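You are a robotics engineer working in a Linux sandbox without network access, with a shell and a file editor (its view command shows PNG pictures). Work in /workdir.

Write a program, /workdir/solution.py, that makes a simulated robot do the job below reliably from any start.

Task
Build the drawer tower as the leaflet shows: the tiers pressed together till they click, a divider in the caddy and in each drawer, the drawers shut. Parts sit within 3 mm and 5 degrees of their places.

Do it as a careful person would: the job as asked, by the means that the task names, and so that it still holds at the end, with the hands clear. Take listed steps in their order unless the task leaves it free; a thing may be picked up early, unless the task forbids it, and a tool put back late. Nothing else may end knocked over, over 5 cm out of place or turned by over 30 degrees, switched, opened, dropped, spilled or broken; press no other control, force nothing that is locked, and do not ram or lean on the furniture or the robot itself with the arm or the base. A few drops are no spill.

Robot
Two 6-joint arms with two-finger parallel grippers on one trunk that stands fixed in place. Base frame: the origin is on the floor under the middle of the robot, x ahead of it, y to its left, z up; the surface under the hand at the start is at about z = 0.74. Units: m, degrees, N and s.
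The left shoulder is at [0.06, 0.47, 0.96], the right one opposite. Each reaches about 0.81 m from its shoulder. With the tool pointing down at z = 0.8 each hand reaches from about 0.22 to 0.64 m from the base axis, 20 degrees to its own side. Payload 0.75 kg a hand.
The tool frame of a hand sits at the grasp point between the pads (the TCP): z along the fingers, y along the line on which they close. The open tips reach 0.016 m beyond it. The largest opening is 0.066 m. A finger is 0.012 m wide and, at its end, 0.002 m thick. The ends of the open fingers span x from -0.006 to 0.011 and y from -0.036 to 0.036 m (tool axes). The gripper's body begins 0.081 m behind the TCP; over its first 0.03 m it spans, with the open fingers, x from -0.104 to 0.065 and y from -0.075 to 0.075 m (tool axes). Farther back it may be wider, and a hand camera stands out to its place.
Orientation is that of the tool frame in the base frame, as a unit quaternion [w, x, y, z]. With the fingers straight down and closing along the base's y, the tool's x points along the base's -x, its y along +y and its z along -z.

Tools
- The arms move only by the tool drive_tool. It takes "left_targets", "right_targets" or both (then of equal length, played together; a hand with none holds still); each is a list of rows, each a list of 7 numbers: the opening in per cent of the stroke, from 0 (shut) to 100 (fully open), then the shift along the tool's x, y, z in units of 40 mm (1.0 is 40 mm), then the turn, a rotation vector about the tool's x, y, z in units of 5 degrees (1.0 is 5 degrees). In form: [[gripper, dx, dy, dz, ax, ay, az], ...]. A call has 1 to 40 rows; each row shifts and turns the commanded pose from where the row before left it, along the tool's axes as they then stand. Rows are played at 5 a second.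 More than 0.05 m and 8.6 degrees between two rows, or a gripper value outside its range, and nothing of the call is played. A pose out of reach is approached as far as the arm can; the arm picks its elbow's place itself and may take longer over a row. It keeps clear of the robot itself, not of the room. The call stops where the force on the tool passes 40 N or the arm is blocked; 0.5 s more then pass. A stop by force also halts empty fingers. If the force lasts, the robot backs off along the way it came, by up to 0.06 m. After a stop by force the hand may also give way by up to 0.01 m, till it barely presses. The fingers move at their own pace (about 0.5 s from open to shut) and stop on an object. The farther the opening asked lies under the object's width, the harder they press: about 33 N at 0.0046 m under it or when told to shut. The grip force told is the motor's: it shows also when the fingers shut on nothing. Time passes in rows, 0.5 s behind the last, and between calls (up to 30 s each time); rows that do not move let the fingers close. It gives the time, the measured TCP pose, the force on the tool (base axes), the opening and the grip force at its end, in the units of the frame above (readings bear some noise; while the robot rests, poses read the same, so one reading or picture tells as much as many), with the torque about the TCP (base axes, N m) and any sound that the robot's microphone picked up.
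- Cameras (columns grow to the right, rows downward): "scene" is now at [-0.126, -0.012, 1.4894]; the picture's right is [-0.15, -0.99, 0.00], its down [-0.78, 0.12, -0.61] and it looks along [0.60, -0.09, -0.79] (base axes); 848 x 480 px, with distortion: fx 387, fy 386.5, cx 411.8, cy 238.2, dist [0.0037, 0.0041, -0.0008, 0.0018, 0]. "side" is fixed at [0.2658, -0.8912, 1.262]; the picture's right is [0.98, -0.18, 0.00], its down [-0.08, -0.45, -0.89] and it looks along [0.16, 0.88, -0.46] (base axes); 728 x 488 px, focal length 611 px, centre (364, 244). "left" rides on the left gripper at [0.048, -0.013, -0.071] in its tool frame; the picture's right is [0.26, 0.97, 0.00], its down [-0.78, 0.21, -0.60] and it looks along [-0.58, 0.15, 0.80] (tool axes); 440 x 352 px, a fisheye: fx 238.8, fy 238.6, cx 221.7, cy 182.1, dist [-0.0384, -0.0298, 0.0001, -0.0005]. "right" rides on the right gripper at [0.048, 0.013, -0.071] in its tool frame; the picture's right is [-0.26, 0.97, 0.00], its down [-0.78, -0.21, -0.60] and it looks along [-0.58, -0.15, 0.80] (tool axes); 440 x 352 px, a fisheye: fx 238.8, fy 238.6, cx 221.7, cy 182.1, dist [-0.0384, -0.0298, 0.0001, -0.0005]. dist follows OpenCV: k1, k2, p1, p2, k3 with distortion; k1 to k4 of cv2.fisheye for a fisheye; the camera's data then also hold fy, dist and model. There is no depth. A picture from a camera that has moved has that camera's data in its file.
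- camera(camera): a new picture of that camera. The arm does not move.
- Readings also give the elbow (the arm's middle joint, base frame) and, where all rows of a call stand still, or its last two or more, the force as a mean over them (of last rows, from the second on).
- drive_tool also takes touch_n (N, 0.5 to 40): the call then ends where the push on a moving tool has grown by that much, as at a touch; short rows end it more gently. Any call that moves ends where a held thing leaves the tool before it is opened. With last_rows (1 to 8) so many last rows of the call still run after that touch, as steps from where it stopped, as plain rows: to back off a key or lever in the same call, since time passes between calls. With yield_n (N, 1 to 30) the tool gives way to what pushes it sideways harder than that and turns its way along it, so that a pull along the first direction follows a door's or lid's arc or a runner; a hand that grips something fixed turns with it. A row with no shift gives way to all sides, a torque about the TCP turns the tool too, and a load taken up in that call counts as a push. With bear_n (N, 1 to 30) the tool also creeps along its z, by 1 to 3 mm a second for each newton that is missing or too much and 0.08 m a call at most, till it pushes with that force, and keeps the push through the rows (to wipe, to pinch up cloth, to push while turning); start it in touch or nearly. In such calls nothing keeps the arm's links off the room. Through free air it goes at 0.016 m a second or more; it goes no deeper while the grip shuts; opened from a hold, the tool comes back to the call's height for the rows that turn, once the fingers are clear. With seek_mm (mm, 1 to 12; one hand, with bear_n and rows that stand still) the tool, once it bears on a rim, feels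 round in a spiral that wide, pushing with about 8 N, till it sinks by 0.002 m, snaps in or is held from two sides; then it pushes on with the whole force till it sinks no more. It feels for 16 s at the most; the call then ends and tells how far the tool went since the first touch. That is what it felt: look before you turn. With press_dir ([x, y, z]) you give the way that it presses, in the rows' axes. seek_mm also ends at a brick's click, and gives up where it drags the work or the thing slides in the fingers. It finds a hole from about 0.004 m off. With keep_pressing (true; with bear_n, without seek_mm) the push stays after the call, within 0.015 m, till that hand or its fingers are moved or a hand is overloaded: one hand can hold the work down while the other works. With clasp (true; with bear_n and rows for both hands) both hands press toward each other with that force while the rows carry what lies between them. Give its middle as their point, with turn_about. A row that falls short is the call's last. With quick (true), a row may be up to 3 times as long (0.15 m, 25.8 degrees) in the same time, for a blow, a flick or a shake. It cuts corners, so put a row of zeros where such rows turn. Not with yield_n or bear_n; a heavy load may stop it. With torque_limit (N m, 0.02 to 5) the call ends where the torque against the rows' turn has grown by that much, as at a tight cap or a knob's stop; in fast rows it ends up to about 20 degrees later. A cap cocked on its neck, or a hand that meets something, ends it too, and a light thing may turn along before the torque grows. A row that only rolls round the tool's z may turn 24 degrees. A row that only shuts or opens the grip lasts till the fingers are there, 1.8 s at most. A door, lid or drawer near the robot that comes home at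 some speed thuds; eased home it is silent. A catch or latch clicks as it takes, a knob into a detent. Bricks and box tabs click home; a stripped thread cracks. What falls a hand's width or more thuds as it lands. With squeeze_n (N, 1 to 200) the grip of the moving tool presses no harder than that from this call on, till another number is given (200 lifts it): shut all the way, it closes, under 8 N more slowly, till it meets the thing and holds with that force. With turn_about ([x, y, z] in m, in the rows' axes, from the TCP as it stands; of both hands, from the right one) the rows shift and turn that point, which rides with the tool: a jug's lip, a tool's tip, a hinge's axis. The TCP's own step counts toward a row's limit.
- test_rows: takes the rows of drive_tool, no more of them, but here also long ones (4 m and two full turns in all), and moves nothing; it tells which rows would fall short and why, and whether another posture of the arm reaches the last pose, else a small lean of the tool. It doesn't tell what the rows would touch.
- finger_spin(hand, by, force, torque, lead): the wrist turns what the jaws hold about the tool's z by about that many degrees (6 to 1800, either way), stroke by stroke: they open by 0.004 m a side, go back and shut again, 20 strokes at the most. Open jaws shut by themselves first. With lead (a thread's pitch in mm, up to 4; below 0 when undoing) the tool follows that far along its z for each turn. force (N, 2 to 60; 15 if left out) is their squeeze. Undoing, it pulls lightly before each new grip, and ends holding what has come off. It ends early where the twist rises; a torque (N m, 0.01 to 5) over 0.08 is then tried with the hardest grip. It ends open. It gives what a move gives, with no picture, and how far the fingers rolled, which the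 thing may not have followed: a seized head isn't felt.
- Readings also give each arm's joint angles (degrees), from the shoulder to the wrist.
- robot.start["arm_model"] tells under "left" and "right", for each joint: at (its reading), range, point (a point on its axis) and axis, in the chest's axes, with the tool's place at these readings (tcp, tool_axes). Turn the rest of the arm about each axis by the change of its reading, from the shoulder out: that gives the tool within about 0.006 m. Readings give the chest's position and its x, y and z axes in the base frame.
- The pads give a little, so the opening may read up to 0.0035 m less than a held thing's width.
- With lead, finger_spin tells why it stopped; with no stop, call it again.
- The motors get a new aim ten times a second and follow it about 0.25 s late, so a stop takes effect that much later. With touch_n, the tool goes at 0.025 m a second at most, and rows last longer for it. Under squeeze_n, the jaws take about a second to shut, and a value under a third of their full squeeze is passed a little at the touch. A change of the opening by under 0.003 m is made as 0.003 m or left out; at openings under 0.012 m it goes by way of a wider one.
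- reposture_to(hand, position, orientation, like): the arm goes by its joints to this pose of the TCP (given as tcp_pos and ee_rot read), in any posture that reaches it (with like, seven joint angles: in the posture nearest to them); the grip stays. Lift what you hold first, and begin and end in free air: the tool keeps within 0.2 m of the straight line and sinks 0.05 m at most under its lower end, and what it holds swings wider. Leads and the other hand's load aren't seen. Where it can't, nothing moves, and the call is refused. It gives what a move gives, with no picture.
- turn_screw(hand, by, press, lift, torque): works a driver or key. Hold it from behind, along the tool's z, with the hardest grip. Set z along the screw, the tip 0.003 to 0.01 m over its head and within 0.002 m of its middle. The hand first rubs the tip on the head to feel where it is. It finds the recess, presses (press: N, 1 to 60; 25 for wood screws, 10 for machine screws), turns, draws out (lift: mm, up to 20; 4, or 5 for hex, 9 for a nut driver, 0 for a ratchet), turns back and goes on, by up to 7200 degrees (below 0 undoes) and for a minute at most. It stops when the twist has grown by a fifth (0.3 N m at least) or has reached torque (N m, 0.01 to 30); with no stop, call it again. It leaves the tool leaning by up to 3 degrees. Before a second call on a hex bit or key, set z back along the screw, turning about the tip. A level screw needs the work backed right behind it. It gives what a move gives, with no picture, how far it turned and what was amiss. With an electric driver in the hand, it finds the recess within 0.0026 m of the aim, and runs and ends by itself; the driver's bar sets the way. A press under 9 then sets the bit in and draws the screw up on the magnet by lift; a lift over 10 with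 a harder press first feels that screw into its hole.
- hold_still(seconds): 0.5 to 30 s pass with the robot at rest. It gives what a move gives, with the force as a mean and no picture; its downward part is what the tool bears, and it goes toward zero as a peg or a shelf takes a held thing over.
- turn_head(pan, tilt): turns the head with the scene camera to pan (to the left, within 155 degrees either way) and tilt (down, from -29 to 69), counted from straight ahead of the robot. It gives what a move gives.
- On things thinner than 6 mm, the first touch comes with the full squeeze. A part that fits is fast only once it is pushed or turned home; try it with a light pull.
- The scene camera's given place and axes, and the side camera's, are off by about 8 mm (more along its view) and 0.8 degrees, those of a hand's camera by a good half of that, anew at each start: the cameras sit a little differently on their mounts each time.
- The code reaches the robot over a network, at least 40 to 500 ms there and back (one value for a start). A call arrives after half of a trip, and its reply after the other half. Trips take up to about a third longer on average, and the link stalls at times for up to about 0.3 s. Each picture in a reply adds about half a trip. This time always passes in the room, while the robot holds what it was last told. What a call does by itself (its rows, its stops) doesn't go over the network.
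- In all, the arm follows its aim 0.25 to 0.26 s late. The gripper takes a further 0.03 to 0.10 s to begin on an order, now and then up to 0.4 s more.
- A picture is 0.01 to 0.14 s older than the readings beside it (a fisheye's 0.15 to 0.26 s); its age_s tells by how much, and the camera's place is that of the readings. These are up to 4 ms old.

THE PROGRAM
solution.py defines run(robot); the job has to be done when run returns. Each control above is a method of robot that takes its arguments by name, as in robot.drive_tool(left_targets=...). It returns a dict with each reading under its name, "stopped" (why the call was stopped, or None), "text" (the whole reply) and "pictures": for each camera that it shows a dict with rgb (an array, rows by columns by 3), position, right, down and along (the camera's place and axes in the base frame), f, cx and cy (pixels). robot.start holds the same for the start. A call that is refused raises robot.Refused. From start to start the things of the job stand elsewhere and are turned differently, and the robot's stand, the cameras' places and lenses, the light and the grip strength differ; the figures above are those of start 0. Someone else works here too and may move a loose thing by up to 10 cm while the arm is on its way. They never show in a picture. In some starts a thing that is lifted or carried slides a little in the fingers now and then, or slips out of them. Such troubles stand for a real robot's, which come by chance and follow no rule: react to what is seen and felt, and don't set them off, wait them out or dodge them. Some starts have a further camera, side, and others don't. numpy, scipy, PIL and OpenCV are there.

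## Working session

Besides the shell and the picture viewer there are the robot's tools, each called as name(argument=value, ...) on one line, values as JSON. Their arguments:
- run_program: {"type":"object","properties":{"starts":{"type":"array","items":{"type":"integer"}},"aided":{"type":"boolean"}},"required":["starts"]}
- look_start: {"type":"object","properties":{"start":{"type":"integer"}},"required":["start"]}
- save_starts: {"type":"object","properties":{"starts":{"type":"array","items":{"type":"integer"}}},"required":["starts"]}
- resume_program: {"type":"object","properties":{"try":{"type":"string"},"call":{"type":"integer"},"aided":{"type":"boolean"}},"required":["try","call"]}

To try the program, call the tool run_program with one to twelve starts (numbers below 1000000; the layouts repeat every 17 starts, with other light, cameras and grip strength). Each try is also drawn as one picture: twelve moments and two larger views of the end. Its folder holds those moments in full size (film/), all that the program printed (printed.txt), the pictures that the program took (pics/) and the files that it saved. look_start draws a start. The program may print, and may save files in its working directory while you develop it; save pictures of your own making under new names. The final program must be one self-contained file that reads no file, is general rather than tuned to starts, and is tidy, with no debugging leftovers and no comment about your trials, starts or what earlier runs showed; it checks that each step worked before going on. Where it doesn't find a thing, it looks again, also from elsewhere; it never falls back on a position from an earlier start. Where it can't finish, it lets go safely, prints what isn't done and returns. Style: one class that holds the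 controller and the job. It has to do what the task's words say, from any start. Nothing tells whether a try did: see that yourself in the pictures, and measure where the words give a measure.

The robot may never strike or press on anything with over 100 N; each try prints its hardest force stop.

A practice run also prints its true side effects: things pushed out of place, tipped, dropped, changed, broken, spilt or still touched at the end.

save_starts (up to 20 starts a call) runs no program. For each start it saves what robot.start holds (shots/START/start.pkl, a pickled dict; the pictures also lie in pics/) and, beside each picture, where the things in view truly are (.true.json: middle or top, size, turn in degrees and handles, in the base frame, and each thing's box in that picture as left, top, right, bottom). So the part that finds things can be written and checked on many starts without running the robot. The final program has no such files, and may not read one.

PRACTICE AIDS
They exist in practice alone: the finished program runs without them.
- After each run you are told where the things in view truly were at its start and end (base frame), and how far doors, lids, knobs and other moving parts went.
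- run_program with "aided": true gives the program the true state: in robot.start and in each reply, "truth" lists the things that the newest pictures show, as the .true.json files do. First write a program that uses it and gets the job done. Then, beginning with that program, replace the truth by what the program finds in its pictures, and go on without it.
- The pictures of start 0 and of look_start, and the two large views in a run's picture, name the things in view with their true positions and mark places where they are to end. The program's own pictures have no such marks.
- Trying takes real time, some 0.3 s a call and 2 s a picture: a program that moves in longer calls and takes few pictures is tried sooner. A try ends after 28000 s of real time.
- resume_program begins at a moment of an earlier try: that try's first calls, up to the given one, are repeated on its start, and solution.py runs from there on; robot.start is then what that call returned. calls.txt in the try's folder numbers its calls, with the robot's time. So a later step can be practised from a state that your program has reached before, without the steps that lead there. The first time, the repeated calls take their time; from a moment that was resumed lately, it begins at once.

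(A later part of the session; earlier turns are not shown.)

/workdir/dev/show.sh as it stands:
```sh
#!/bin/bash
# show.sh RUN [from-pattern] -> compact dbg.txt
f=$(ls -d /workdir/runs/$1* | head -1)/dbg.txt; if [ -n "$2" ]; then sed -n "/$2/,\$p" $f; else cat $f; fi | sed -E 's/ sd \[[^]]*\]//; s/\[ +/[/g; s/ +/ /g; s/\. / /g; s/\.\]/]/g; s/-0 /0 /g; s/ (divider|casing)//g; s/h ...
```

run_program(starts=[122,124,125,126,127,128,119,121,130,131,135,123], aided=true)

```text
start 122: the program ran to its end; ended at 1381 s after 705 calls; force stops 0; side effects: none; picture: runs/046_start122/film.png
truly, at the start (base frame, m): small cream drawer middle [0.343, 0.215, 0.773], turned -84.0 degrees; low purple divider middle [0.467, 0.212, 0.767], turned -87.0 degrees; small cream drawer middle [0.293, 0.39, 0.773], turned 173.0 degrees; low purple divider middle [0.514, 0.215, 0.767], turned -87.0 degrees; small cream drawer middle [0.487, 0.414, 0.773], turned -14.0 degrees; low purple divider middle [0.562, 0.217, 0.767], turned -87.0 degrees; tall yellow divider middle [0.533, -0.095, 0.776], turned -87.0 degrees; pink casing middle [0.345, -0.244, 0.778], turned 99.0 degrees; teal casing middle [0.325, 0.047, 0.778], turned 161.0 degrees; white brush caddy middle [0.632, -0.264, 0.784], turned -169.0 degrees; grey work board middle [0.435, 0.055, 0.752], turned -87.0 degrees; white casing middle [0.48, 0.058, 0.778], turned -87.0 degrees
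truly, at the end (base frame, m): small cream drawer middle [0.337, -0.019, 0.781], turned 177.0 degrees; low purple divider middle [0.336, -0.032, 0.778], turned -3.0 degrees; small cream drawer middle [0.337, -0.019, 0.827], turned 177.0 degrees; low purple divider middle [0.337, -0.032, 0.825], turned -3.0 degrees; small cream drawer middle [0.337, -0.019, 0.873], turned 177.0 degrees; low purple divider middle [0.336, -0.032, 0.871], turned -3.0 degrees; tall yellow divider middle [0.335, -0.04, 0.922], turned 177.0 degrees; pink casing middle [0.336, -0.032, 0.825], turned 177.0 degrees; teal casing middle [0.336, -0.032, 0.871], turned 177.0 degrees; white brush caddy middle [0.336, -0.032, 0.925], turned 177.0 degrees
214 Trouble: the pink casing sits on the rim of the white casing.
257 Trouble: the pink casing sits on the rim of the white casing.

start 124: the program ran to its end; ended at 1502 s after 762 calls; force stops 0; side effects: none; picture: runs/046_start124/film.png
truly, at the start (base frame, m): small cream drawer middle [0.374, 0.13, 0.773], turned -12.0 degrees; low purple divider middle [0.512, 0.231, 0.767], turned -98.0 degrees; small cream drawer middle [0.394, 0.407, 0.773], turned 129.0 degrees; low purple divider middle [0.559, 0.224, 0.767], turned -98.0 degrees; small cream drawer middle [0.574, 0.363, 0.773], turned -96.0 degrees; low purple divider middle [0.607, 0.218, 0.767], turned -98.0 degrees; tall yellow divider middle [0.52, -0.083, 0.776], turned -98.0 degrees; pink casing middle [0.313, -0.205, 0.778], turned 89.0 degrees; teal casing middle [0.33, -0.046, 0.778], turned -42.0 degrees; white brush caddy middle [0.533, -0.284, 0.786], turned -161.0 degrees; grey work board middle [0.452, 0.082, 0.752], turned -98.0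 degrees; white casing middle [0.496, 0.076, 0.778], turned -98.0 degrees
truly, at the end (base frame, m): small cream drawer middle [0.345, 0.013, 0.781], turned 179.0 degrees; low purple divider middle [0.345, 0.0, 0.778], turned -1.0 degrees; small cream drawer middle [0.345, 0.013, 0.827], turned 179.0 degrees; low purple divider middle [0.344, 0.001, 0.825], turned -1.0 degrees; small cream drawer middle [0.344, 0.013, 0.873], turned 179.0 degrees; low purple divider middle [0.344, 0.001, 0.871], turned -1.0 degrees; tall yellow divider middle [0.344, -0.007, 0.922], turned 180.0 degrees; pink casing middle [0.345, 0.0, 0.825], turned 179.0 degrees; teal casing middle [0.345, 0.0, 0.871], turned 179.0 degrees; white brush caddy middle [0.345, 0.0, 0.925], turned 180.0 degrees
46 Trouble: the teal casing has slipped out of the fingers.
380 Trouble: the teal casing has slipped out of the fingers.
411 Trouble: the teal casing has slid in the fingers.
631 Trouble: the caddy does not click.

start 125: the program ran to its end; ended at 1190 s after 295 calls; force stops 0; side effects: none; picture: runs/046_start125/film.png
truly, at the start (base frame, m): small cream drawer middle [0.389, 0.204, 0.773], turned -90.0 degrees; low purple divider middle [0.512, 0.188, 0.767], turned -93.0 degrees; small cream drawer middle [0.371, 0.428, 0.771], turned -122.0 degrees; low purple divider middle [0.56, 0.185, 0.767], turned -93.0 degrees; small cream drawer middle [0.556, 0.34, 0.773], turned 29.0 degrees; low purple divider middle [0.608, 0.182, 0.767], turned -93.0 degrees; tall yellow divider middle [0.544, -0.125, 0.776], turned -93.0 degrees; pink casing middle [0.472, -0.352, 0.776], turned 15.0 degrees; teal casing middle [0.37, -0.103, 0.778], turned 4.0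 degrees; white brush caddy middle [0.632, -0.317, 0.783], turned 138.0 degrees; grey work board middle [0.463, 0.035, 0.752], turned -93.0 degrees; white casing middle [0.508, 0.033, 0.778], turned -93.0 degrees
truly, at the end (base frame, m): small cream drawer middle [0.389, 0.204, 0.773], turned -90.0 degrees; low purple divider middle [0.512, 0.188, 0.767], turned -93.0 degrees; small cream drawer middle [0.371, 0.428, 0.771], turned -122.0 degrees; low purple divider middle [0.56, 0.185, 0.767], turned -93.0 degrees; small cream drawer middle [0.556, 0.34, 0.773], turned 29.0 degrees; low purple divider middle [0.608, 0.182, 0.767], turned -93.0 degrees; tall yellow divider middle [0.544, -0.125, 0.776], turned -93.0 degrees; pink casing middle [0.472, -0.352, 0.776], turned 15.0 degrees; teal casing middle [0.37, -0.103, 0.778], turned 4.0 degrees; white brush caddy middle [0.632, -0.317, 0.783], turned 138.0 degrees
69 Trouble: the caddy is nowhere to be found.
103 Trouble: the caddy is nowhere to be found.
140 Trouble: the caddy is nowhere to be found.
172 Trouble: the caddy is nowhere to be found.
200 Trouble: the caddy is nowhere to be found.
228 Trouble: the caddy is nowhere to be found.
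263 Trouble: the caddy is nowhere to be found.
295 Trouble: the caddy is nowhere to be found.
295 Not done: setting up the white casing, the drawer in the white casing, the divider in the white casing, the pi

start 126: the program ran to its end; ended at 1463 s after 665 calls; force stops 0; side effects: none; picture: runs/046_start126/film.png
truly, at the start (base frame, m): small cream drawer middle [0.344, 0.114, 0.773], turned -52.0 degrees; low purple divider middle [0.487, 0.178, 0.767], turned -89.0 degrees; small cream drawer middle [0.316, 0.382, 0.773], turned 15.0 degrees; low purple divider middle [0.535, 0.179, 0.767], turned -89.0 degrees; small cream drawer middle [0.518, 0.413, 0.77], turned -84.0 degrees; low purple divider middle [0.583, 0.18, 0.767], turned -89.0 degrees; tall yellow divider middle [0.543, -0.131, 0.776], turned -89.0 degrees; pink casing middle [0.399, -0.285, 0.778], turned -152.0 degrees; teal casing middle [0.415, -0.125, 0.778], turned 152.0 degrees; white brush caddy middle [0.591, -0.342, 0.786], turned 63.0 degrees; grey work board middle [0.45, 0.022, 0.752], turned -89.0 degrees; white casing middle [0.495, 0.023, 0.778], turned -89.0 degrees
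truly, at the end (base frame, m): small cream drawer middle [0.359, -0.035, 0.781], turned -171.0 degrees; low purple divider middle [0.361, -0.049, 0.778], turned 9.0 degrees; small cream drawer middle [0.358, -0.035, 0.827], turned -171.0 degrees; low purple divider middle [0.36, -0.049, 0.825], turned 9.0 degrees; small cream drawer middle [0.358, -0.035, 0.873], turned -171.0 degrees; low purple divider middle [0.36, -0.049, 0.871], turned 9.0 degrees; tall yellow divider middle [0.361, -0.056, 0.922], turned -171.0 degrees; pink casing middle [0.36, -0.048, 0.825], turned -171.0 degrees; teal casing middle [0.36, -0.048, 0.871], turned -171.0 degrees; white brush caddy middle [0.36, -0.048, 0.925], turned -171.0 degrees
10 Trouble: a caddy is nowhere to be found.
18 Trouble: a caddy is nowhere to be found.
539 Trouble: the caddy has slipped out of the fingers.

start 127: the program ran to its end; ended at 1152 s after 633 calls; force stops 0; side effects: none; picture: runs/046_start127/film.png
truly, at the start (base frame, m): small cream drawer middle [0.394, 0.186, 0.773], turned -129.0 degrees; low purple divider middle [0.514, 0.198, 0.767], turned -87.0 degrees; small cream drawer middle [0.402, 0.387, 0.773], turned -177.0 degrees; low purple divider middle [0.562, 0.201, 0.767], turned -87.0 degrees; small cream drawer middle [0.589, 0.341, 0.773], turned 105.0 degrees; low purple divider middle [0.61, 0.203, 0.767], turned -87.0 degrees; tall yellow divider middle [0.578, -0.109, 0.776], turned -87.0 degrees; pink casing middle [0.485, -0.272, 0.778], turned -110.0 degrees; teal casing middle [0.393, -0.053, 0.778], turned 92.0 degrees; white brush caddy middle [0.618, -0.286, 0.786], turned -176.0 degrees; grey work board middle [0.481, 0.042, 0.752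], turned -87.0 degrees; white casing middle [0.526, 0.044, 0.778], turned -87.0 degrees
truly, at the end (base frame, m): small cream drawer middle [0.385, 0.012, 0.781], turned -180.0 degrees; low purple divider middle [0.385, -0.002, 0.778], turned 0.0 degrees; small cream drawer middle [0.385, 0.012, 0.827], turned -180.0 degrees; low purple divider middle [0.385, -0.001, 0.825], turned 0.0 degrees; small cream drawer middle [0.385, 0.012, 0.873], turned -180.0 degrees; low purple divider middle [0.385, -0.001, 0.871], turned 0.0 degrees; tall yellow divider middle [0.385, -0.009, 0.922], turned -180.0 degrees; pink casing middle [0.386, -0.001, 0.825], turned -180.0 degrees; teal casing middle [0.386, -0.001, 0.871], turned -180.0 degrees; white brush caddy middle [0.386, -0.001, 0.925], turned -180.0 degrees

start 128: the program ran to its end; ended at 1215 s after 660 calls; force stops 0; side effects: none; picture: runs/046_start128/film.png
truly, at the start (base frame, m): small cream drawer middle [0.451, 0.153, 0.773], turned 12.0 degrees; low purple divider middle [0.525, 0.178, 0.767], turned -89.0 degrees; small cream drawer middle [0.384, 0.406, 0.771], turned 117.0 degrees; low purple divider middle [0.573, 0.178, 0.767], turned -89.0 degrees; small cream drawer middle [0.568, 0.318, 0.773], turned -87.0 degrees; low purple divider middle [0.621, 0.179, 0.767], turned -89.0 degrees; tall yellow divider middle [0.58, -0.132, 0.776], turned -89.0 degrees; pink casing middle [0.483, -0.364, 0.776], turned -162.0 degrees; teal casing middle [0.417, -0.119, 0.778], turned -97.0 degrees; white brush caddy middle [0.659, -0.316, 0.786], turned 81.0 degrees; grey work board middle [0.488, 0.022, 0.752], turned -89.0 degrees; white casing middle [0.533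, 0.023, 0.778], turned -89.0 degrees
truly, at the end (base frame, m): small cream drawer middle [0.396, -0.004, 0.781], turned 172.0 degrees; low purple divider middle [0.394, -0.017, 0.778], turned -8.0 degrees; small cream drawer middle [0.394, -0.004, 0.873], turned 172.0 degrees; low purple divider middle [0.392, -0.017, 0.825], turned -8.0 degrees; small cream drawer middle [0.394, -0.004, 0.827], turned 172.0 degrees; low purple divider middle [0.393, -0.017, 0.871], turned -8.0 degrees; tall yellow divider middle [0.393, -0.024, 0.922], turned 172.0 degrees; pink casing middle [0.393, -0.016, 0.825], turned 172.0 degrees; teal casing middle [0.393, -0.016, 0.871], turned 172.0 degrees; white brush caddy middle [0.393, -0.016, 0.925], turned 172.0 degrees
529 Trouble: the caddy sits on the rim of the teal casing.

start 119: the program ran to its end; ended at 1198 s after 515 calls; force stops 0; side effects: none; picture: runs/046_start119/film.png
truly, at the start (base frame, m): small cream drawer middle [0.388, 0.112, 0.773], turned 83.0 degrees; low purple divider middle [0.501, 0.124, 0.767], turned -102.0 degrees; small cream drawer middle [0.434, 0.315, 0.773], turned 81.0 degrees; low purple divider middle [0.548, 0.114, 0.767], turned -102.0 degrees; small cream drawer middle [0.577, 0.276, 0.773], turned 172.0 degrees; low purple divider middle [0.595, 0.104, 0.767], turned -102.0 degrees; tall yellow divider middle [0.486, -0.19, 0.776], turned -102.0 degrees; pink casing middle [0.319, -0.362, 0.778], turned -40.0 degrees; teal casing middle [0.36, -0.165, 0.778], turned 60.0 degrees; white brush caddy middle [0.483, -0.411, 0.786], turned -19.0 degrees; grey work board middle [0.43, -0.02, 0.752], turned -102.0 degrees; white casing middle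 [0.474, -0.029, 0.778], turned -102.0 degrees
truly, at the end (base frame, m): small cream drawer middle [0.303, -0.014, 0.781], turned -175.0 degrees; low purple divider middle [0.304, -0.028, 0.778], turned 5.0 degrees; small cream drawer middle [0.302, -0.015, 0.827], turned -175.0 degrees; low purple divider middle [0.303, -0.028, 0.825], turned 5.0 degrees; small cream drawer middle [0.303, -0.015, 0.873], turned -175.0 degrees; low purple divider middle [0.535, 0.144, 0.767], turned -95.0 degrees; tall yellow divider middle [0.463, -0.159, 0.776], turned -95.0 degrees; pink casing middle [0.304, -0.028, 0.825], turned -175.0 degrees; teal casing middle [0.304, -0.028, 0.871], turned -175.0 degrees; white brush caddy middle [0.485, -0.389, 0.784], turned -14.0 degrees; yellow t-shirt middle [0.714, -0.54, 0.778], its own corners (two of the hem, then the upper outer ends) [[0.797, -0.549, 0.745], [0.725, -0.546, 0.745], [0.693, -0.431, 0.745], [0.756, -0.624, 0.745]], the middle of its top edge [0.637, -0.499, 0.747], 20% lying open; white washing tub middle [0.72, -0.531, 0.775], turned 78.0 degrees
457 Trouble: the right arm finds no free way.
467 Trouble: the right arm finds no free way.
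483 Trouble: the right arm finds no free way.
489 Trouble: the right arm finds no free way.
498 Trouble: the right arm finds no free way.
504 Trouble: the right arm finds no free way.
515 Trouble: the right arm finds no free way.
515 Trouble: the right arm finds no free way.
515 Trouble: the right arm finds no free way.
515 Trouble: the right arm finds no free way.
515 Trouble: the right arm finds no free way.
515 Not done: the divider in the teal casing, putting the board back, the caddy on the teal casing, the divider in

start 121: the program ran to its end; ended at 1373 s after 721 calls; force stops 0; side effects: none; picture: runs/046_start121/film.png
truly, at the start (base frame, m): small cream drawer middle [0.378, 0.095, 0.773], turned -124.0 degrees; low purple divider middle [0.536, 0.103, 0.767], turned -104.0 degrees; small cream drawer middle [0.465, 0.338, 0.773], turned 25.0 degrees; low purple divider middle [0.582, 0.092, 0.767], turned -104.0 degrees; small cream drawer middle [0.613, 0.228, 0.773], turned -102.0 degrees; low purple divider middle [0.629, 0.08, 0.767], turned -104.0 degrees; tall yellow divider middle [0.51, -0.21, 0.776], turned -104.0 degrees; pink casing middle [0.286, -0.363, 0.778], turned -122.0 degrees; teal casing middle [0.326, -0.151, 0.778], turned 170.0 degrees; white brush caddy middle [0.5, -0.425, 0.786], turned -144.0 degrees; grey work board middle [0.46, -0.038, 0.752], turned -104.0 degrees; white casing middle [0.504, -0.049, 0.778], turned -104.0 degrees
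truly, at the end (base frame, m): small cream drawer middle [0.289, 0.019, 0.779], turned -170.0 degrees; low purple divider middle [0.292, 0.006, 0.777], turned 10.0 degrees; small cream drawer middle [0.286, 0.018, 0.871], turned -170.0 degrees; low purple divider middle [0.29, 0.005, 0.823], turned 10.0 degrees; small cream drawer middle [0.288, 0.018, 0.825], turned -170.0 degrees; low purple divider middle [0.289, 0.005, 0.869], turned 10.0 degrees; tall yellow divider middle [0.289, -0.002, 0.92], turned -170.0 degrees; pink casing middle [0.29, 0.005, 0.823], turned -170.0 degrees; teal casing middle [0.289, 0.005, 0.869], turned -170.0 degrees; white brush caddy middle [0.288, 0.006, 0.923], turned -170.0 degrees; white casing middle [0.291, 0.004, 0.777], turned -170.0 degrees; grey work board middle [0.389, 0.004, 0.753], turned -92.0 degrees
259 Trouble: the drawer 2 is not where it should be.
441 Trouble: the teal casing sits on the rim of the pink casing.
716 Trouble: the left arm finds no free way.
721 Trouble: the left arm finds no free way.
721 Trouble: the left arm finds no free way.
721 Trouble: the left arm finds no free way.
721 Trouble: the left arm finds no free way.
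721 Trouble: the left arm finds no free way.
721 Trouble: the left arm finds no free way.
721 Trouble: the left arm finds no free way.
721 Trouble: the left arm finds no free way.
721 Trouble: the left arm finds no free way.
721 Trouble: the left arm finds no free way.
721 Not done: shutting the drawers.

start 130: the program ran to its end; ended at 1256 s after 678 calls; force stops 0; side effects: none; picture: runs/046_start130/film.png
truly, at the start (base frame, m): small cream drawer middle [0.415, 0.148, 0.773], turned 171.0 degrees; low purple divider middle [0.564, 0.112, 0.767], turned -102.0 degrees; small cream drawer middle [0.484, 0.336, 0.773], turned -157.0 degrees; low purple divider middle [0.611, 0.102, 0.767], turned -102.0 degrees; small cream drawer middle [0.616, 0.248, 0.773], turned -14.0 degrees; low purple divider middle [0.658, 0.092, 0.767], turned -102.0 degrees; tall yellow divider middle [0.549, -0.202, 0.776], turned -102.0 degrees; pink casing middle [0.385, -0.339, 0.778], turned 108.0 degrees; teal casing middle [0.396, -0.095, 0.778], turned 159.0 degrees; white brush caddy middle [0.543, -0.415, 0.786], turned -103.0 degrees; grey work board middle [0.493, -0.032, 0.752], turned -102.0 degrees; white casing middle [0.537, -0.041, 0.778], turned -102.0 degrees
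truly, at the end (base frame, m): small cream drawer middle [0.326, 0.013, 0.779], turned -169.0 degrees; low purple divider middle [0.33, 0.0, 0.777], turned 11.0 degrees; small cream drawer middle [0.323, 0.014, 0.871], turned -169.0 degrees; low purple divider middle [0.328, 0.0, 0.823], turned 11.0 degrees; small cream drawer middle [0.324, 0.013, 0.825], turned -169.0 degrees; low purple divider middle [0.326, 0.0, 0.869], turned 11.0 degrees; tall yellow divider middle [0.327, -0.006, 0.921], turned -169.0 degrees; pink casing middle [0.327, 0.001, 0.823], turned -169.0 degrees; teal casing middle [0.326, 0.001, 0.869], turned -169.0 degrees; white brush caddy middle [0.325, 0.002, 0.923], turned -169.0 degrees

start 131: the program ran to its end; ended at 1184 s after 653 calls; force stops 0; side effects: none; picture: runs/046_start131/film.png
truly, at the start (base frame, m): small cream drawer middle [0.404, 0.088, 0.773], turned 56.0 degrees; low purple divider middle [0.558, 0.138, 0.767], turned -97.0 degrees; small cream drawer middle [0.439, 0.363, 0.773], turned -150.0 degrees; low purple divider middle [0.606, 0.132, 0.767], turned -97.0 degrees; small cream drawer middle [0.623, 0.354, 0.772], turned 149.0 degrees; low purple divider middle [0.654, 0.126, 0.767], turned -97.0 degrees; tall yellow divider middle [0.569, -0.176, 0.776], turned -97.0 degrees; pink casing middle [0.34, -0.379, 0.776], turned 20.0 degrees; teal casing middle [0.473, -0.217, 0.778], turned -178.0 degrees; white brush caddy middle [0.636, -0.334, 0.785], turned 106.0 degrees; grey work board middle [0.499, -0.011, 0.752], turned -97.0 degrees; white casing middle [0.544, -0.017, 0.778], turned -97.0 degrees
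truly, at the end (base frame, m): small cream drawer middle [0.397, -0.054, 0.781], turned 178.0 degrees; low purple divider middle [0.397, -0.067, 0.778], turned -2.0 degrees; small cream drawer middle [0.397, -0.054, 0.827], turned 178.0 degrees; small cream drawer middle [0.397, -0.054, 0.873], turned 178.0 degrees; low purple divider middle [0.396, -0.067, 0.871], turned -2.0 degrees; tall yellow divider middle [0.396, -0.074, 0.922], turned 177.0 degrees; pink casing middle [0.397, -0.067, 0.825], turned 178.0 degrees; teal casing middle [0.397, -0.067, 0.871], turned 178.0 degrees; white brush caddy middle [0.397, -0.067, 0.925], turned 177.0 degrees

start 135: the program ran to its end; ended at 1153 s after 635 calls; force stops 0; side effects: none; picture: runs/046_start135/film.png
truly, at the start (base frame, m): small cream drawer middle [0.311, 0.215, 0.773], turned -113.0 degrees; low purple divider middle [0.411, 0.228, 0.767], turned -88.0 degrees; small cream drawer middle [0.261, 0.413, 0.773], turned 70.0 degrees; low purple divider middle [0.459, 0.23, 0.767], turned -88.0 degrees; small cream drawer middle [0.445, 0.402, 0.773], turned -174.0 degrees; low purple divider middle [0.507, 0.232, 0.767], turned -88.0 degrees; tall yellow divider middle [0.474, -0.079, 0.776], turned -88.0 degrees; pink casing middle [0.349, -0.324, 0.775], turned -179.0 degrees; teal casing middle [0.359, -0.138, 0.778], turned -124.0 degrees; white brush caddy middle [0.53, -0.232, 0.786], turned 138.0 degrees; grey work board middle [0.377, 0.072, 0.752], turned -88.0 degrees; white casing middle [0.422, 0.073, 0.778], turned -88.0 degrees; drawer tower leaflet middle [0.73, 0.16, 0.873], turned -77.0 degrees
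truly, at the end (base frame, m): small cream drawer middle [0.303, 0.002, 0.781], turned 179.0 degrees; low purple divider middle [0.304, -0.011, 0.778], turned -1.0 degrees; small cream drawer middle [0.304, 0.002, 0.827], turned 179.0 degrees; low purple divider middle [0.303, -0.011, 0.825], turned -1.0 degrees; small cream drawer middle [0.303, 0.002, 0.873], turned 179.0 degrees; low purple divider middle [0.303, -0.011, 0.871], turned -1.0 degrees; tall yellow divider middle [0.303, -0.019, 0.922], turned 179.0 degrees; pink casing middle [0.303, -0.011, 0.825], turned 179.0 degrees; teal casing middle [0.303, -0.011, 0.871], turned 179.0 degrees; white brush caddy middle [0.303, -0.011, 0.925], turned 179.0 degrees
602 Trouble: the left arm finds no free way.

start 123: the program ran to its end; ended at 2424 s after 1675 calls; force stops 2, the hardest at 40 N; side effects: none; picture: runs/046_start123/film.png
truly, at the start (base frame, m): small cream drawer middle [0.431, 0.183, 0.773], turned -89.0 degrees; low purple divider middle [0.553, 0.169, 0.767], turned -92.0 degrees; small cream drawer middle [0.426, 0.362, 0.773], turned 139.0 degrees; low purple divider middle [0.601, 0.167, 0.767], turned -92.0 degrees; small cream drawer middle [0.591, 0.404, 0.77], turned -169.0 degrees; low purple divider middle [0.649, 0.165, 0.767], turned -92.0 degrees; tall yellow divider middle [0.59, -0.143, 0.776], turned -92.0 degrees; pink casing middle [0.383, -0.272, 0.778], turned -178.0 degrees; teal casing middle [0.405, -0.03, 0.778], turned -69.0 degrees; white brush caddy middle [0.582, -0.323, 0.786], turned -144.0 degrees; grey work board middle [0.507, 0.016, 0.752], turned -92.0 degrees; white casing middle [0.552, 0.014, 0.778], turned -92.0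 degrees
truly, at the end (base frame, m): small cream drawer middle [0.384, 0.027, 0.781], turned -178.0 degrees; low purple divider middle [0.386, 0.013, 0.778], turned 2.0 degrees; small cream drawer middle [0.383, 0.028, 0.827], turned -178.0 degrees; low purple divider middle [0.384, 0.014, 0.825], turned 2.0 degrees; small cream drawer middle [0.384, 0.033, 0.873], turned -178.0 degrees; low purple divider middle [0.415, 0.186, 0.754], turned -165.0 degrees; tall yellow divider middle [0.564, -0.117, 0.776], turned -86.0 degrees; pink casing middle [0.384, 0.012, 0.825], turned -178.0 degrees; teal casing middle [0.384, 0.012, 0.871], turned -178.0 degrees; white brush caddy middle [0.576, -0.297, 0.787], turned -139.0 degrees
640 Trouble: the purple divider 3 does not go into its slots.
789 Trouble: the purple divider 3 does not go into its slots.
939 Trouble: the purple divider 3 does not go into its slots.
1093 Trouble: the purple divider 3 does not go into its slots.
1249 Trouble: the purple divider 3 does not go into its slots.
1397 Trouble: the purple divider 3 does not go into its slots.
1495 Trouble: the purple divider 3 has slid in the fingers.
1650 Trouble: the purple divider 3 does not go into its slots.
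1654 Trouble: the left arm stopped: stopped in row 1 (left hand): the force on the tool passed its limit at 40 N (t
1659 Trouble: the left arm stopped: stopped in row 1 (left hand): the force on the tool passed its limit at 40 N (t
1675 Not done: the divider in the teal casing, putting the board back, the caddy on the teal casing, the divider in
```

```bash
cd /workdir; python dev/verdict.py 046
```

```text
Traceback (most recent call last):
  File "/workdir/dev/verdict.py", line 17, in <module>
    out.append((min(np.linalg.norm(p-q) for q in ps),abs((t['yaw']-ref['yaw']+m/2)%m-m/2),t['tilt'],k))
                                                          ~^^^^^^^
KeyError: 'yaw'
```

```bash
cd /workdir; sed -i "s/t\['yaw'\]-ref/t.get('yaw',ref['yaw'])-ref/; s/,t\['tilt'\],k/,t.get('tilt',0),k/; s/if k in t\['name'\]:/if k in t['name'] and 'shirt' not in t['name']:/" dev/verdict.py; python dev/verdict.py 046; sed -n '60,400p' dev/src/3_belief.py
```

```text
046_start119 9 parts; worst 427.7 mm (caddy) yaw 161.0 tilt 11 troubles 11 snaps 2 pops 0 thuds 0 NOT DONE
046_start121 10 parts; worst 2.5 mm (yellow) yaw 0.0 tilt 1 troubles 13 snaps 3 pops 0 thuds 0 NOT DONE
046_start122 10 parts; worst 1.0 mm (purple) yaw 0.0 tilt 0 troubles 2 snaps 3 pops 0 thuds 0 
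046_start123 10 parts; worst 389.1 mm (caddy) yaw 88.0 tilt 90 troubles 10 snaps 2 pops 0 thuds 0 NOT DONE
046_start124 10 parts; worst 1.4 mm (purple) yaw 1.0 tilt 0 troubles 4 snaps 3 pops 0 thuds 0 
046_start125 11 parts; worst 799.4 mm (drawer) yaw 137.0 tilt 10 troubles 8 snaps 0 pops 0 thuds 0 NOT DONE
046_start126 10 parts; worst 1.5 mm (purple) yaw 0.0 tilt 0 troubles 3 snaps 3 pops 0 thuds 0 
046_start127 10 parts; worst 1.5 mm (purple) yaw 0.0 tilt 0 troubles 0 snaps 3 pops 0 thuds 0 
046_start128 10 parts; worst 1.5 mm (purple) yaw 0.0 tilt 0 troubles 1 snaps 3 pops 0 thuds 0 
046_start130 10 parts; worst 3.2 mm (purple) yaw 0.0 tilt 2 troubles 0 snaps 3 pops 0 thuds 0 
046_start131 9 parts; worst 1.2 mm (yellow) yaw 1.0 tilt 0 troubles 0 snaps 3 pops 0 thuds 0 
046_start135 10 parts; worst 1.1 mm (purple) yaw 0.0 tilt 0 troubles 1 snaps 3 pops 0 thuds 0 
        J = np.zeros((6, len(self.covariance)))
        if name not in HANDS:
            return (self.head if name == 'head' else pose()), J
        arm = self.arms[name]
        T, places, axes = chain(name, arm.q + self.offsets(name))
        J[:, arm.slots] = np.tile(np.c_[np.cross(places, axes), axes].T, 2)
        return T, J

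    def offsets(self, hand):
        return self.arms[hand].bias.reshape(2, 6).sum(0)

    def place(self, name, frame=None):
        return inv(self.linearised(frame)[0]) @ self.linearised(name)[0]

    def sensitivity(self, name, frame):
        T, J = self.linearised(name)
        return adjoint(inv(T)) @ (J - self.linearised(frame)[1])

    def doubt(self, name, frame):
        H = self.sensitivity(name, frame)
        return H @ self.covariance @ H.T

    def fuse(self, name, frame, T, information, evidence=0):
        """Takes in a measurement that a thing lies at T in the axes of another."""
        H = self.sensitivity(name, frame)
        gain = self.covariance @ H.T @ np.linalg.inv(information @ self.doubt(name, frame) + np.eye(6))
        change = gain @ (information @ gap(self.place(name, frame), T) + evidence)
        self.covariance -= gain @ information @ H @ self.covariance
        self.covariance = (self.covariance + self.covariance.T) / 2
        for node in self.nodes.values():
            node.T = nudge(node.T, change[node.slots])
        for arm in self.arms.values():
            arm.bias = arm.bias + change[arm.slots]

    def assume(self, name, frame, T, deviations):
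        self.fuse(name, frame, T, np.diag(deviations**-2))

    def sliding(self, name, mm, degrees):
        """The covariance of a slide by about that much: between the pads if the thing is held, else on its seat."""
        node = self.nodes[name]
        if node.parent not in HANDS:
            return np.diag(spread(mm * np.array([1, 1, 0.05]), degrees * np.array([0.05, 0.05, 1]))**2)
        carry = adjoint(inv(node.T)) * spread(mm * np.array([1, 0.08, 1]), degrees * np.array([0.15, 1, 0.15]))
        return carry @ carry.T

    def loosen(self, name, covariance):
        slots = self.nodes[name].slots
        self.covariance[slots, slots] += covariance

    def attach(self, name, parent):
        """From now on the thing moves with this parent."""
        node, change = self.nodes[name], np.eye(len(self.covariance))
        change[node.slots] = self.sensitivity(name, parent)
        self.covariance = change @ self.covariance @ change.T
        node.T, node.parent = self.place(name, parent), parent

    def lay_flat(self, name, parent, height):
        """The thing stands level in its parent's axes, with its origin at that height."""
        self.attach(name, parent)
        self.loosen(name, np.diag(spread([1.5, 1.5, 5], [5, 5, 1.5])**2))
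        T = self.nodes[name].T
        self.assume(name, parent, shift(*T[:2, 3], height) @ turn('z', heading(T)),
                    spread([1e3, 1e3, 0.2], [0.15, 0.15, 1e3]))

    def parts(self, sort=None):
        return [name for name, node in self.nodes.items() if node.kind and sort in (None, node.sort)]

    def family(self, name):
        """A thing and all that rides on it."""
        return [name] + [part for child in self.parts() if self.nodes[child].parent == name for part in self.family(child)]

    def root(self, name):
        parent = self.nodes[name].parent
        return self.root(parent) if parent in self.parts() else name

    def held(self, holder, sort=None):
        """What a hand or a part holds, if anything."""
        return next((name for name in self.parts(sort) if self.nodes[name].parent == holder), None)

    def loose(self, sort=None):
        """The parts that stand on the board or in their holders."""
        return [name for name in self.parts(sort) if self.nodes[name].sort != 'holder'
                and self.nodes[name].parent in ('board', *self.parts('holder'))]

    def centre(self, name):
        kind = self.nodes[name].kind
        return apply(self.place(name), (kind.low + kind.high) / 2)

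    def lying(self, kind, xy):
        """The likely height of a loose part at that place, and how unsure its height and tilt are."""
        inside = (BOARD - abs(apply(inv(self.place('board')), [*xy, BOARD_TOP])[:2])).min()
        if inside > 25 * MM:
            return -kind.low[2], 0.3, 0.2
        return -kind.low[2] - BOARD_THICKNESS * np.clip(0.3 - inside / 0.1, 0, 1), 5, 4

    def suppose(self, name, sort, T, mm, degrees):
        """Enters a loose part as standing at about the place and heading of T, yet to be seen from close by."""
        height, rise, tilt = self.lying(KINDS[sort], T[:2, 3])
        self.add(name, 'board', inv(self.place('board')) @ self.level(*T[:2, 3], heading(T), height),
                 spread([mm, mm, rise], [tilt, tilt, degrees]), sort)
        self.nodes[name].sure, self.nodes[name].lead = False, 0

    def level(self, x, y, angle, height):
        """A level pose on the board, given in the base frame."""
        board = self.place('board')
        local = inv(board) @ shift(x, y, BOARD_TOP) @ turn('z', angle)
        return board @ shift(*local[:2, 3], height) @ turn('z', heading(local))

    # ------------------------------------------------------------ looking

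    def snap(self, camera):
        time.sleep(0.25)  # a picture is up to that much older than its readings
        pic = prepare(self.robot.camera(camera=camera)['pictures'][camera])
        pic.camera = f'{camera} camera'
        if camera == 'scene':
            self.head = pic.read
            return pic
        for side, back in itertools.product((-1, 1), range(0, 44, 4)):
            piece = (FINGER[back:back + 8] + [0, self.arms[camera].opening / 2, 0]) * [1, side, 1]
            outline = cv2.convexHull(project(pic, apply(self.place(camera, pic.camera), piece)).astype(np.int32))
            cv2.polylines(cv2.fillConvexPoly(pic.blind, outline, 1), [outline], True, 1, 7)
        return pic

    def calibrate(self, hand, pic):
        """Learns where a hand's camera sits from the fingertips in its picture."""
        camera = f'{hand} camera'
        mount = self.place(camera, hand)
        error, contrast = locate_fingertips(pic, mount, self.arms[hand].opening)
        if contrast > 0.22:
            tip = pose(p=TIP)
            carry = adjoint(inv(tip))
            self.fuse(hand, camera, inv(mount) @ pose(p=error), carry.T @ np.diag(spread(0.8, 1e3)**-2) @ carry)
        return contrast > 0.22

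    def neighbours(self, pic, T, group):
        """The things that may hide a group which lies at T in the camera's axes."""
        seen = [(self.nodes[name].kind, self.place(name, pic.camera)) for name in self.parts() if name not in group]
        return [(kind, place) for kind, place in seen if np.linalg.norm(place[:3, 3] - T[:3, 3]) < 0.2]

    def fit(self, pic, group, stray=0, step=pose()):
        """Fits a rigid group of things to a picture, about a step from where the first is believed to be."""
        T = self.place(group[0], pic.camera)
        covariance = self.doubt(group[0], pic.camera) + np.diag(spread(1.2, 0.8)**2) + stray
        return locate(pic, [(self.nodes[name].kind, self.place(name, group[0])) for name in group],
                      self.neighbours(pic, T, group), [T @ step], covariance)

    def orient(self, pic, name):
        """Weighs whether a box stands as believed or turned half round, and turns the belief if so."""
        node = self.nodes[name]
        if node.lead > CLEAR_LEAD or 'divider' in name:
            return
        half = node.kind.half_turn
        fits = [self.fit(pic, [name], step=step) for step in (pose(), half)]
        if all(fits) and max(fit.score for fit in fits) > GOOD_FIT:
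            node.lead += fits[0].score - fits[1].score
        if node.lead < 0:
            node.T, node.lead = node.T @ half, -node.lead
            carry = np.eye(len(self.covariance))
            carry[node.slots, node.slots] = adjoint(half)
            self.covariance = carry @ self.covariance @ carry.T

    def measure(self, pic, name, group=None, stray=None):
        """Fits a thing to a picture and takes the result in. Gives the fit's score, or 0 if it was not seen.

        With stray, a covariance, it is also sought that much farther off, and if it is held, farther down.
        """
        group, held = group or self.family(name), self.nodes[name].parent in HANDS
        fit, strayed = self.fit(pic, group), False
        score = fit.score if fit else 0
        good, better = (0.66, 0.12) if 'divider' in name else (0.72, 0.06)
        if stray is not None and score < good:
            wider = self.fit(pic, group, stray, shift(z=-4 * MM * held))
            if wider and wider.score > max(GOOD_FIT, score + better):
                fit, strayed = wider, True
        if fit is None or fit.score < FAIR_FIT:
            return 0

        def surprise():
            step = gap(self.place(name, pic.camera), fit.T)
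            return step @ np.linalg.solve(fit.information @ self.doubt(name, pic.camera) + np.eye(6), fit.information @ step)

        self.surprise = surprise()
        if strayed or (stray is not None and held and surprise() > 25):
            self.loosen(self.root(name), stray)
        trust = min(1, 20 / (surprise() + 1e-9))**2
        self.fuse(name, pic.camera, fit.T, trust * fit.information, trust * fit.evidence)
        return fit.score

    def see(self, pic, name):
        """Measures a part with the boxes that it belongs to, allowing for slides. Gives the score, as measure does."""
        root = self.root(name)
        if self.nodes[root].sort == 'holder':
            return self.measure(pic, name, stray=np.diag(spread([14, 4, 0], [0, 0, 3])**2))
        group = [part for part in self.family(root) if part == root or 'divider' not in part]
        return self.measure(pic, root, group, self.sliding(root, *((10, 8) if 'divider' in root else (7, 5))))

    def expect(self, camera, name):
        """Measures a part in a new picture; if it is not there, it has to be found anew."""
        pic = self.snap(camera)
        self.orient(pic, name)
        if not self.see(pic, name):
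            self.nodes[self.root(name)].sure = False
            raise RuntimeError(f'the {name} is not where it should be')

    def in_view(self, pic, name):
        """The share of a thing that is neither outside the picture nor behind the robot's fingers."""
        points = apply(self.place(name, pic.camera), self.nodes[name].kind.coarse.points)
        return (in_sight(pic, project(pic, points)) & (points[:, 2] > 0.01)).mean()

    def inspect(self, name):
        """Looks closely at a loose thing with a hand's camera, and at its neighbours in the same picture."""
        node = self.nodes[name]
        hand = min(HANDS, key=lambda hand: np.linalg.norm(self.centre(name) - SHOULDER[hand]) + 0.25 * bool(self.held(hand)))
        for swing, elevation in ((0, 50), (35, 60), (-35, 45)):
            T, target = self.place(name), self.centre(name)
            x, y, _ = T[:3, 1] * np.sign(T[:3, 1] @ (target - SHOULDER[hand]))
            if not self.watch(hand, target, np.arctan2(y, x) + swing * DEG, elevation * DEG, 0.22):
                continue
            pic = self.snap(hand)
            seen = {part: apply(inv(self.place(pic.camera)), self.centre(part)) for part in self.loose()}
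            for part in sorted(seen, key=lambda part: np.linalg.norm(seen[part]) + ('divider' in part)):
                distance = np.linalg.norm(seen[part])
                if part == name or (distance < 0.29 and seen[part][2] > 0.7 * distance and self.in_view(pic, part) > 0.6):
                    self.orient(pic, part)
                    if self.see(pic, part) > (FAIR_FIT if 'divider' in part else GOOD_FIT + 0.05):
                        self.nodes[part].sure = True
            if node.sure and (node.lead > CLEAR_LEAD or 'divider' in name):
                break
        return node.sure

    def detect(self, pic, sort, count):
        """The likeliest places of boxes of one sort that no known thing accounts for, as fits to a picture."""
        kind, camera = KINDS[sort], self.place(pic.camera)
        unsure = [name for name in self.loose() if not self.nodes[name].sure]
        known = [self.centre(name)[:2] for name in self.loose() if name not in unsure and 'divider' not in name]
        mask = coloured(colour_map(pic, camera, BOARD_TOP + 0.02, self.place('board')), kind.colour)
        fits = []
        for xy in blobs(mask, 0.05, count + 4):
            height, _, tilt = self.lying(kind, xy)
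            guesses = [inv(camera) @ shift(*xy, BOARD_TOP + height) @ turn('z', a) for a in np.arange(0, 360, 20) * DEG]
            if all(np.linalg.norm(xy - place) > 0.06 for place in known):
                fits.append(locate(pic, [(kind, pose())], self.neighbours(pic, guesses[0], unsure), guesses,
                                   np.diag(spread([12, 12, 3], [2 + tilt / 2] * 2 + [8])**2)))
        return sorted((fit for fit in fits if fit and fit.size > 20 and fit.score > 0.45), key=lambda fit: -fit.score)

    def spot_dividers(self, pic, sort, known):
        """The poses of the strips of a divider's colour that a picture shows on the board, but for the known parts."""
        board, taken, found = self.place('board'), [self.centre(name)[:2] for name in known], []
        colours = colour_map(pic, self.place(pic.camera), BOARD_TOP + 0.6 * KINDS[sort].high[2], board)
        for xy, angle in strips(coloured(colours, KINDS[sort].colour) * over(board, 0)):
            if all(np.linalg.norm(place - xy) > 0.025 for place in taken):
                taken.append(xy)
                found.append(self.level(*xy, angle, 0))
        return found

    def enter(self, name, sort, pic, fit):
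        """Enters a loose part where a fit shows it."""
        self.suppose(name, sort, self.place(pic.camera) @ fit.T, 30, 10)
        self.fuse(name, pic.camera, fit.T, fit.information / 4)

    def new_name(self, sort):
        return sort if PARTS[sort] == 1 else f'{sort} {len(self.parts(sort)) + 1}'

    def survey(self, pic):
        """Enters the boxes, and the dividers in their holders, that a picture shows and that are still wanted."""
        missing = {sort: count - len(self.parts(sort)) for sort, count in PARTS.items() if len(self.parts(sort)) < count}
        boxes = [(fit, sort) for sort, count in missing.items() if 'divider' not in sort
                 for fit in self.detect(pic, sort, count)]
        for fit, sort in sorted(boxes, key=lambda box: -box[0].score):
            xy = (self.place(pic.camera) @ fit.T)[:2, 3]
            taken = any(np.linalg.norm(self.centre(name)[:2] - xy) < 0.075 for name in self.loose() if 'divider' not in name)
            if not taken and len(self.parts(sort)) < PARTS[sort]:
                self.enter(self.new_name(sort), sort, pic, fit)
        for sort in filter(lambda sort: 'divider' in sort, missing):
            for T in self.spot_dividers(pic, sort, self.parts(sort))[:missing[sort]]:
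                name = self.new_name(sort)
                holder = f'holder of {name}'
                self.add(holder, 'board', inv(self.place('board')) @ T, spread([30, 30, 0.2], [0.2, 0.2, 5]), 'holder')
                self.assume(holder, pic.camera, self.place(holder, pic.camera), spread([4, 4, 1e3], 1e3))
                self.add(name, holder, pose(), spread([0.5, 0.3, 0.2], [1, 0.2, 0.3]), sort)
                self.nodes[name].sure = False

    def overviews(self):
        """Pictures of the work: from the head, and then from each hand over its half of the board."""
        self.park()
        yield self.snap('scene')
        for hand, side in zip(HANDS, (-1, 1)):
            if self.watch(hand, apply(self.place('board'), [side * 0.17, 0, 0]), side * 40 * DEG, 65 * DEG, 0.36):
                yield self.snap(hand)
                self.park()

    def sightings(self, pic, name):
        """The poses at which a picture may show a lost part, the likeliest first."""
        node, last, camera = self.nodes[name], self.place(name), self.place(pic.camera)
        if 'divider' in name:
            return self.spot_dividers(pic, node.sort, set(self.parts(node.sort)) - {name})
        fits = sorted(self.detect(pic, node.sort, PARTS[node.sort]),
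                      key=lambda fit: np.linalg.norm(gap(camera @ fit.T, last)[:2]) - fit.score)
        return [min(camera @ fit.T, camera @ fit.T @ node.kind.half_turn, key=lambda T: abs(gap(T, last)[5])) for fit in fits]

    def find(self, name):
        """Seeks a part that has been moved or has fallen, in overviews and where it was last."""
        node, last = self.nodes[name], self.place(name)
        if (len(self.family(name)) > 1 or node.T[2, 3] > TIER or 'divider' in name) and self.inspect(name):
            return True
        if len(self.family(name)) > 1:
            self.park()
            self.measure(self.snap('scene'), name, stray=self.sliding(name, 50, 10))
            return self.inspect(name)
        for pic in self.overviews():
            for T in self.sightings(pic, name)[:2]:
                self.suppose(name, node.sort, T, 8, 5)
                if self.inspect(name):
                    return True
            self.suppose(name, node.sort, last, 15, 12)
            if self.inspect(name):
                return True
        return False

    def review(self):
        """Looks over the board, and finds anew whatever is no longer where it was."""
        self.park()
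        pic = self.snap('scene')
        for name in self.loose():
            if 'divider' not in name and self.nodes[name].sure:
                self.nodes[name].sure = self.measure(pic, name) > GOOD_FIT
        for name in self.loose():
            if not self.nodes[name].sure and not self.find(name):
                raise RuntimeError(f'the {name} is nowhere to be found')
```

```bash
cd /workdir && W=150 dev/show.sh 046_start125 | grep -E 'caddy|^==|Troub' | head -40; echo; W=150 dev/show.sh 046_start126 | grep -E 'caddy|^==|Troub' | head -22
```

```text
== find_parts []: call 0 t 0
- c16 inspect ['caddy']
 c18 p11 f51 left caddy: NO 0.25/99 0.39/94 s0 [0 0 0 0 0 0] T [133.9 487.1 -9.4] 155.8 1.2/9
 c20 p12 f55 left caddy: NO 0.25/102 0.44/92 s0 [0 0 0 0 0 0] T [133.9 487.1 -9.4] 155.8 1.2/9
 c22 p13 f59 left caddy: NO 0.31/111 0.38/102 s0 [0 0 0 0 0 0] T [133.9 487.1 -9.4] 155.8 1.2/9
== found_tower []: call 32 t 103.2
- c35 find ['caddy']
- c36 inspect ['caddy']
 c38 p21 f88 left caddy: ok 0.49/100 0.45/96 s9 [3.1 40.9 9.5 0.9 0.2 -14.4] T [169.2 504.2 -5.9] 141.4 0.6/9
 c40 p22 f93 left caddy: NO 0.40/83 0.40/84 s0 [0 0 0 0 0 0] T [171.9 502.9 -3.5] 141.4 0.8/9
 c43 p23 f98 left caddy: NO 0.29/108 0.35/104 s0 [0 0 0 0 0 0] T [171.9 503 -3.5] 141.4 0.8/9
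- c45 inspect ['caddy']
 c47 p25 f106 left caddy: NO 0.41/105 0.48/98 s0 [0 0 0 0 0 0] T [144.1 485.3 -9.5] 127.7 0.0/9
 c49 p26 f110 left caddy: ok 0.44/89 0.43/87 s11 [-16.2 1.7 -6.1 -6.5 -3.3 11.7] T [151.1 500 -11.9] 139.3 7.1/9
 c51 p27 f115 left caddy: NO 0.32/111 0.30/109 s0 [0 0 0 0 0 0] T [151.7 500.9 -11.6] 139.3 7.0/9
- c51 inspect ['caddy']
 c53 p28 f119 left caddy: ok 0.42/96 0.41/94 s5 [11.9 8.4 2.7 -6.2 3 -12.6] T [149.2 483.4 -8.3] 143.1 6.9/9
 c55 p29 f124 left caddy: NO 0.35/109 0.36/109 s0 [0 0 0 0 0 0] T [149.7 482.6 -7.7] 143.0 6.8/9
 c57 p30 f129 left caddy: NO 0.31/110 0.37/110 s0 [0 0 0 0 0 0] T [149.7 482.4 -7.3] 143.0 6.8/9
- c60 inspect ['caddy']
 lead caddy 0.10 flipped
 c62 p32 f137 left caddy: NO 0.37/101 0.48/108 s0 [0 0 0 0 0 0] T [133.7 491 -9.5] -24.2 0.0/9
 c64 p33 f142 left caddy: ok 0.48/89 0.51/104 s11 [-3.2 -38.2 11.3 3.5 -0.4 -14.6] T [169.4 504.2 -4.5] -38.8 4.0/9
 c67 p34 f146 left caddy: NO 0.32/102 0.32/102 s0 [0 0 0 0 0 0] T [169.4 504.2 -4.5] -38.8 4.0/9
Trouble: the caddy is nowhere to be found.
== get_clear: call 69 t 262.4
- c70 find ['caddy']
- c71 inspect ['caddy']
 lead caddy 0.14 flipped
 c73 p37 f160 left caddy: ok 0.52/88 0.52/82 s10 [26.3 18.9 -16.1 -1.5 1.9 2.9] T [193.7 478.3 -17.3] 144.0 1.8/9
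 c75 p38 f162 left caddy: NO 0.34/82 0.34/83 s0 [0 0 0 0 0 0] T [193.7 478.3 -17.3] 144.0 1.8/9
 c77 p39 f164 left caddy: NO 0.41/92 0.49/81 s0 [0 0 0 0 0 0] T [193.7 478.3 -17.3] 144.0 1.8/9
- c79 inspect ['caddy']
 c81 p41 f172 left caddy: ok 0.46/97 0.45/98 s11 [14 6.1 7.2 3.6 -2.1 12.9] T [143.3 470.3 -7.2] 137.9 3.7/9
 c83 p42 f176 left caddy: NO 0.26/98 0.36/93 s0 [0 0 0 0 0 0] T [143.3 470.3 -7.2] 137.9 3.7/9
 c85 p43 f180 left caddy: NO 0.23/119 0.34/106 s0 [0 0 0 0 0 0] T [143.3 470.3 -7.2] 137.9 3.7/9
- c85 inspect ['caddy']
 lead caddy 0.04 flipped
 c88 p44 f184 left caddy: ok 0.49/83 0.52/81 s10 [23.4 19.5 -15.2 -2.1 3.9 4.3] T [194.2 480.2 -16.8] 145.4 3.8/9
 c90 p45 f188 left caddy: NO 0.34/84 0.38/84 s0 [0 0 0 0 0 0] T [194.2 480.2 -16.8] 145.4 3.8/9

== find_parts []: call 0 t 0
Trouble: a caddy is nowhere to be found.
== get_clear: call 10 t 41.7
Trouble: a caddy is nowhere to be found.
== get_clear: call 18 t 64.7
- c22 inspect ['caddy']
 c24 p16 f60 right caddy: NO 0.22/121 0.23/117 s0 [0 0 0 0 0 0] T [63.2 -117.8 -12.4] -43.0 0.8/0
 c26 p17 f64 right caddy: NO 0.23/106 0.29/90 s0 [0 0 0 0 0 0] T [63.2 -117.8 -12.4] -43.0 0.8/0
 c28 p18 f68 right caddy: NO 0.22/81 0.29/95 s0 [0 0 0 0 0 0] T [63.2 -117.8 -12.4] -43.0 0.8/0
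== found_tower []: call 49 t 168.8
- c52 find ['caddy']
- c53 inspect ['caddy']
 c55 p31 f115 right caddy: NO 0.21/104 0.23/103 s0 [0 0 0 0 0 0] T [66.6 -81.3 -12.4] -42.7 0.0/0
 c57 p32 f119 right caddy: NO 0.22/114 0.23/100 s0 [0 0 0 0 0 0] T [66.6 -81.3 -12.4] -42.7 0.0/0
 c59 p33 f123 right caddy: NO 0.25/95 0.28/99 s0 [0 0 0 0 0 0] T [66.6 -81.3 -12.4] -42.7 0.0/0
- c61 inspect ['caddy']
 lead caddy 0.11 
 c63 p35 f131 right caddy: ok 0.52/99 0.51/102 s20 [20.7 22.2 -19.7 1.7 0.2 5.1] T [32.9 -3.6 -17.6] 0.1 0.7/0
 c65 p36 f135 right caddy: ok 0.36/104 0.61/94 s308 [-7 25.4 14.1 -1.3 -1.6 1.1] T [2.2 -0.9 -12 ] 1.0 0.7/0
 lead caddy 0.55 
 c67 p37 f139 right caddy: ok 0.81/120 s21 [4 2.5 12.8 -0.1 0.2 -0.5] T [1.9 3.8 -8.7] 0.9 1.2/0
== add_drawer ['white']: call 113 t 315.3
```

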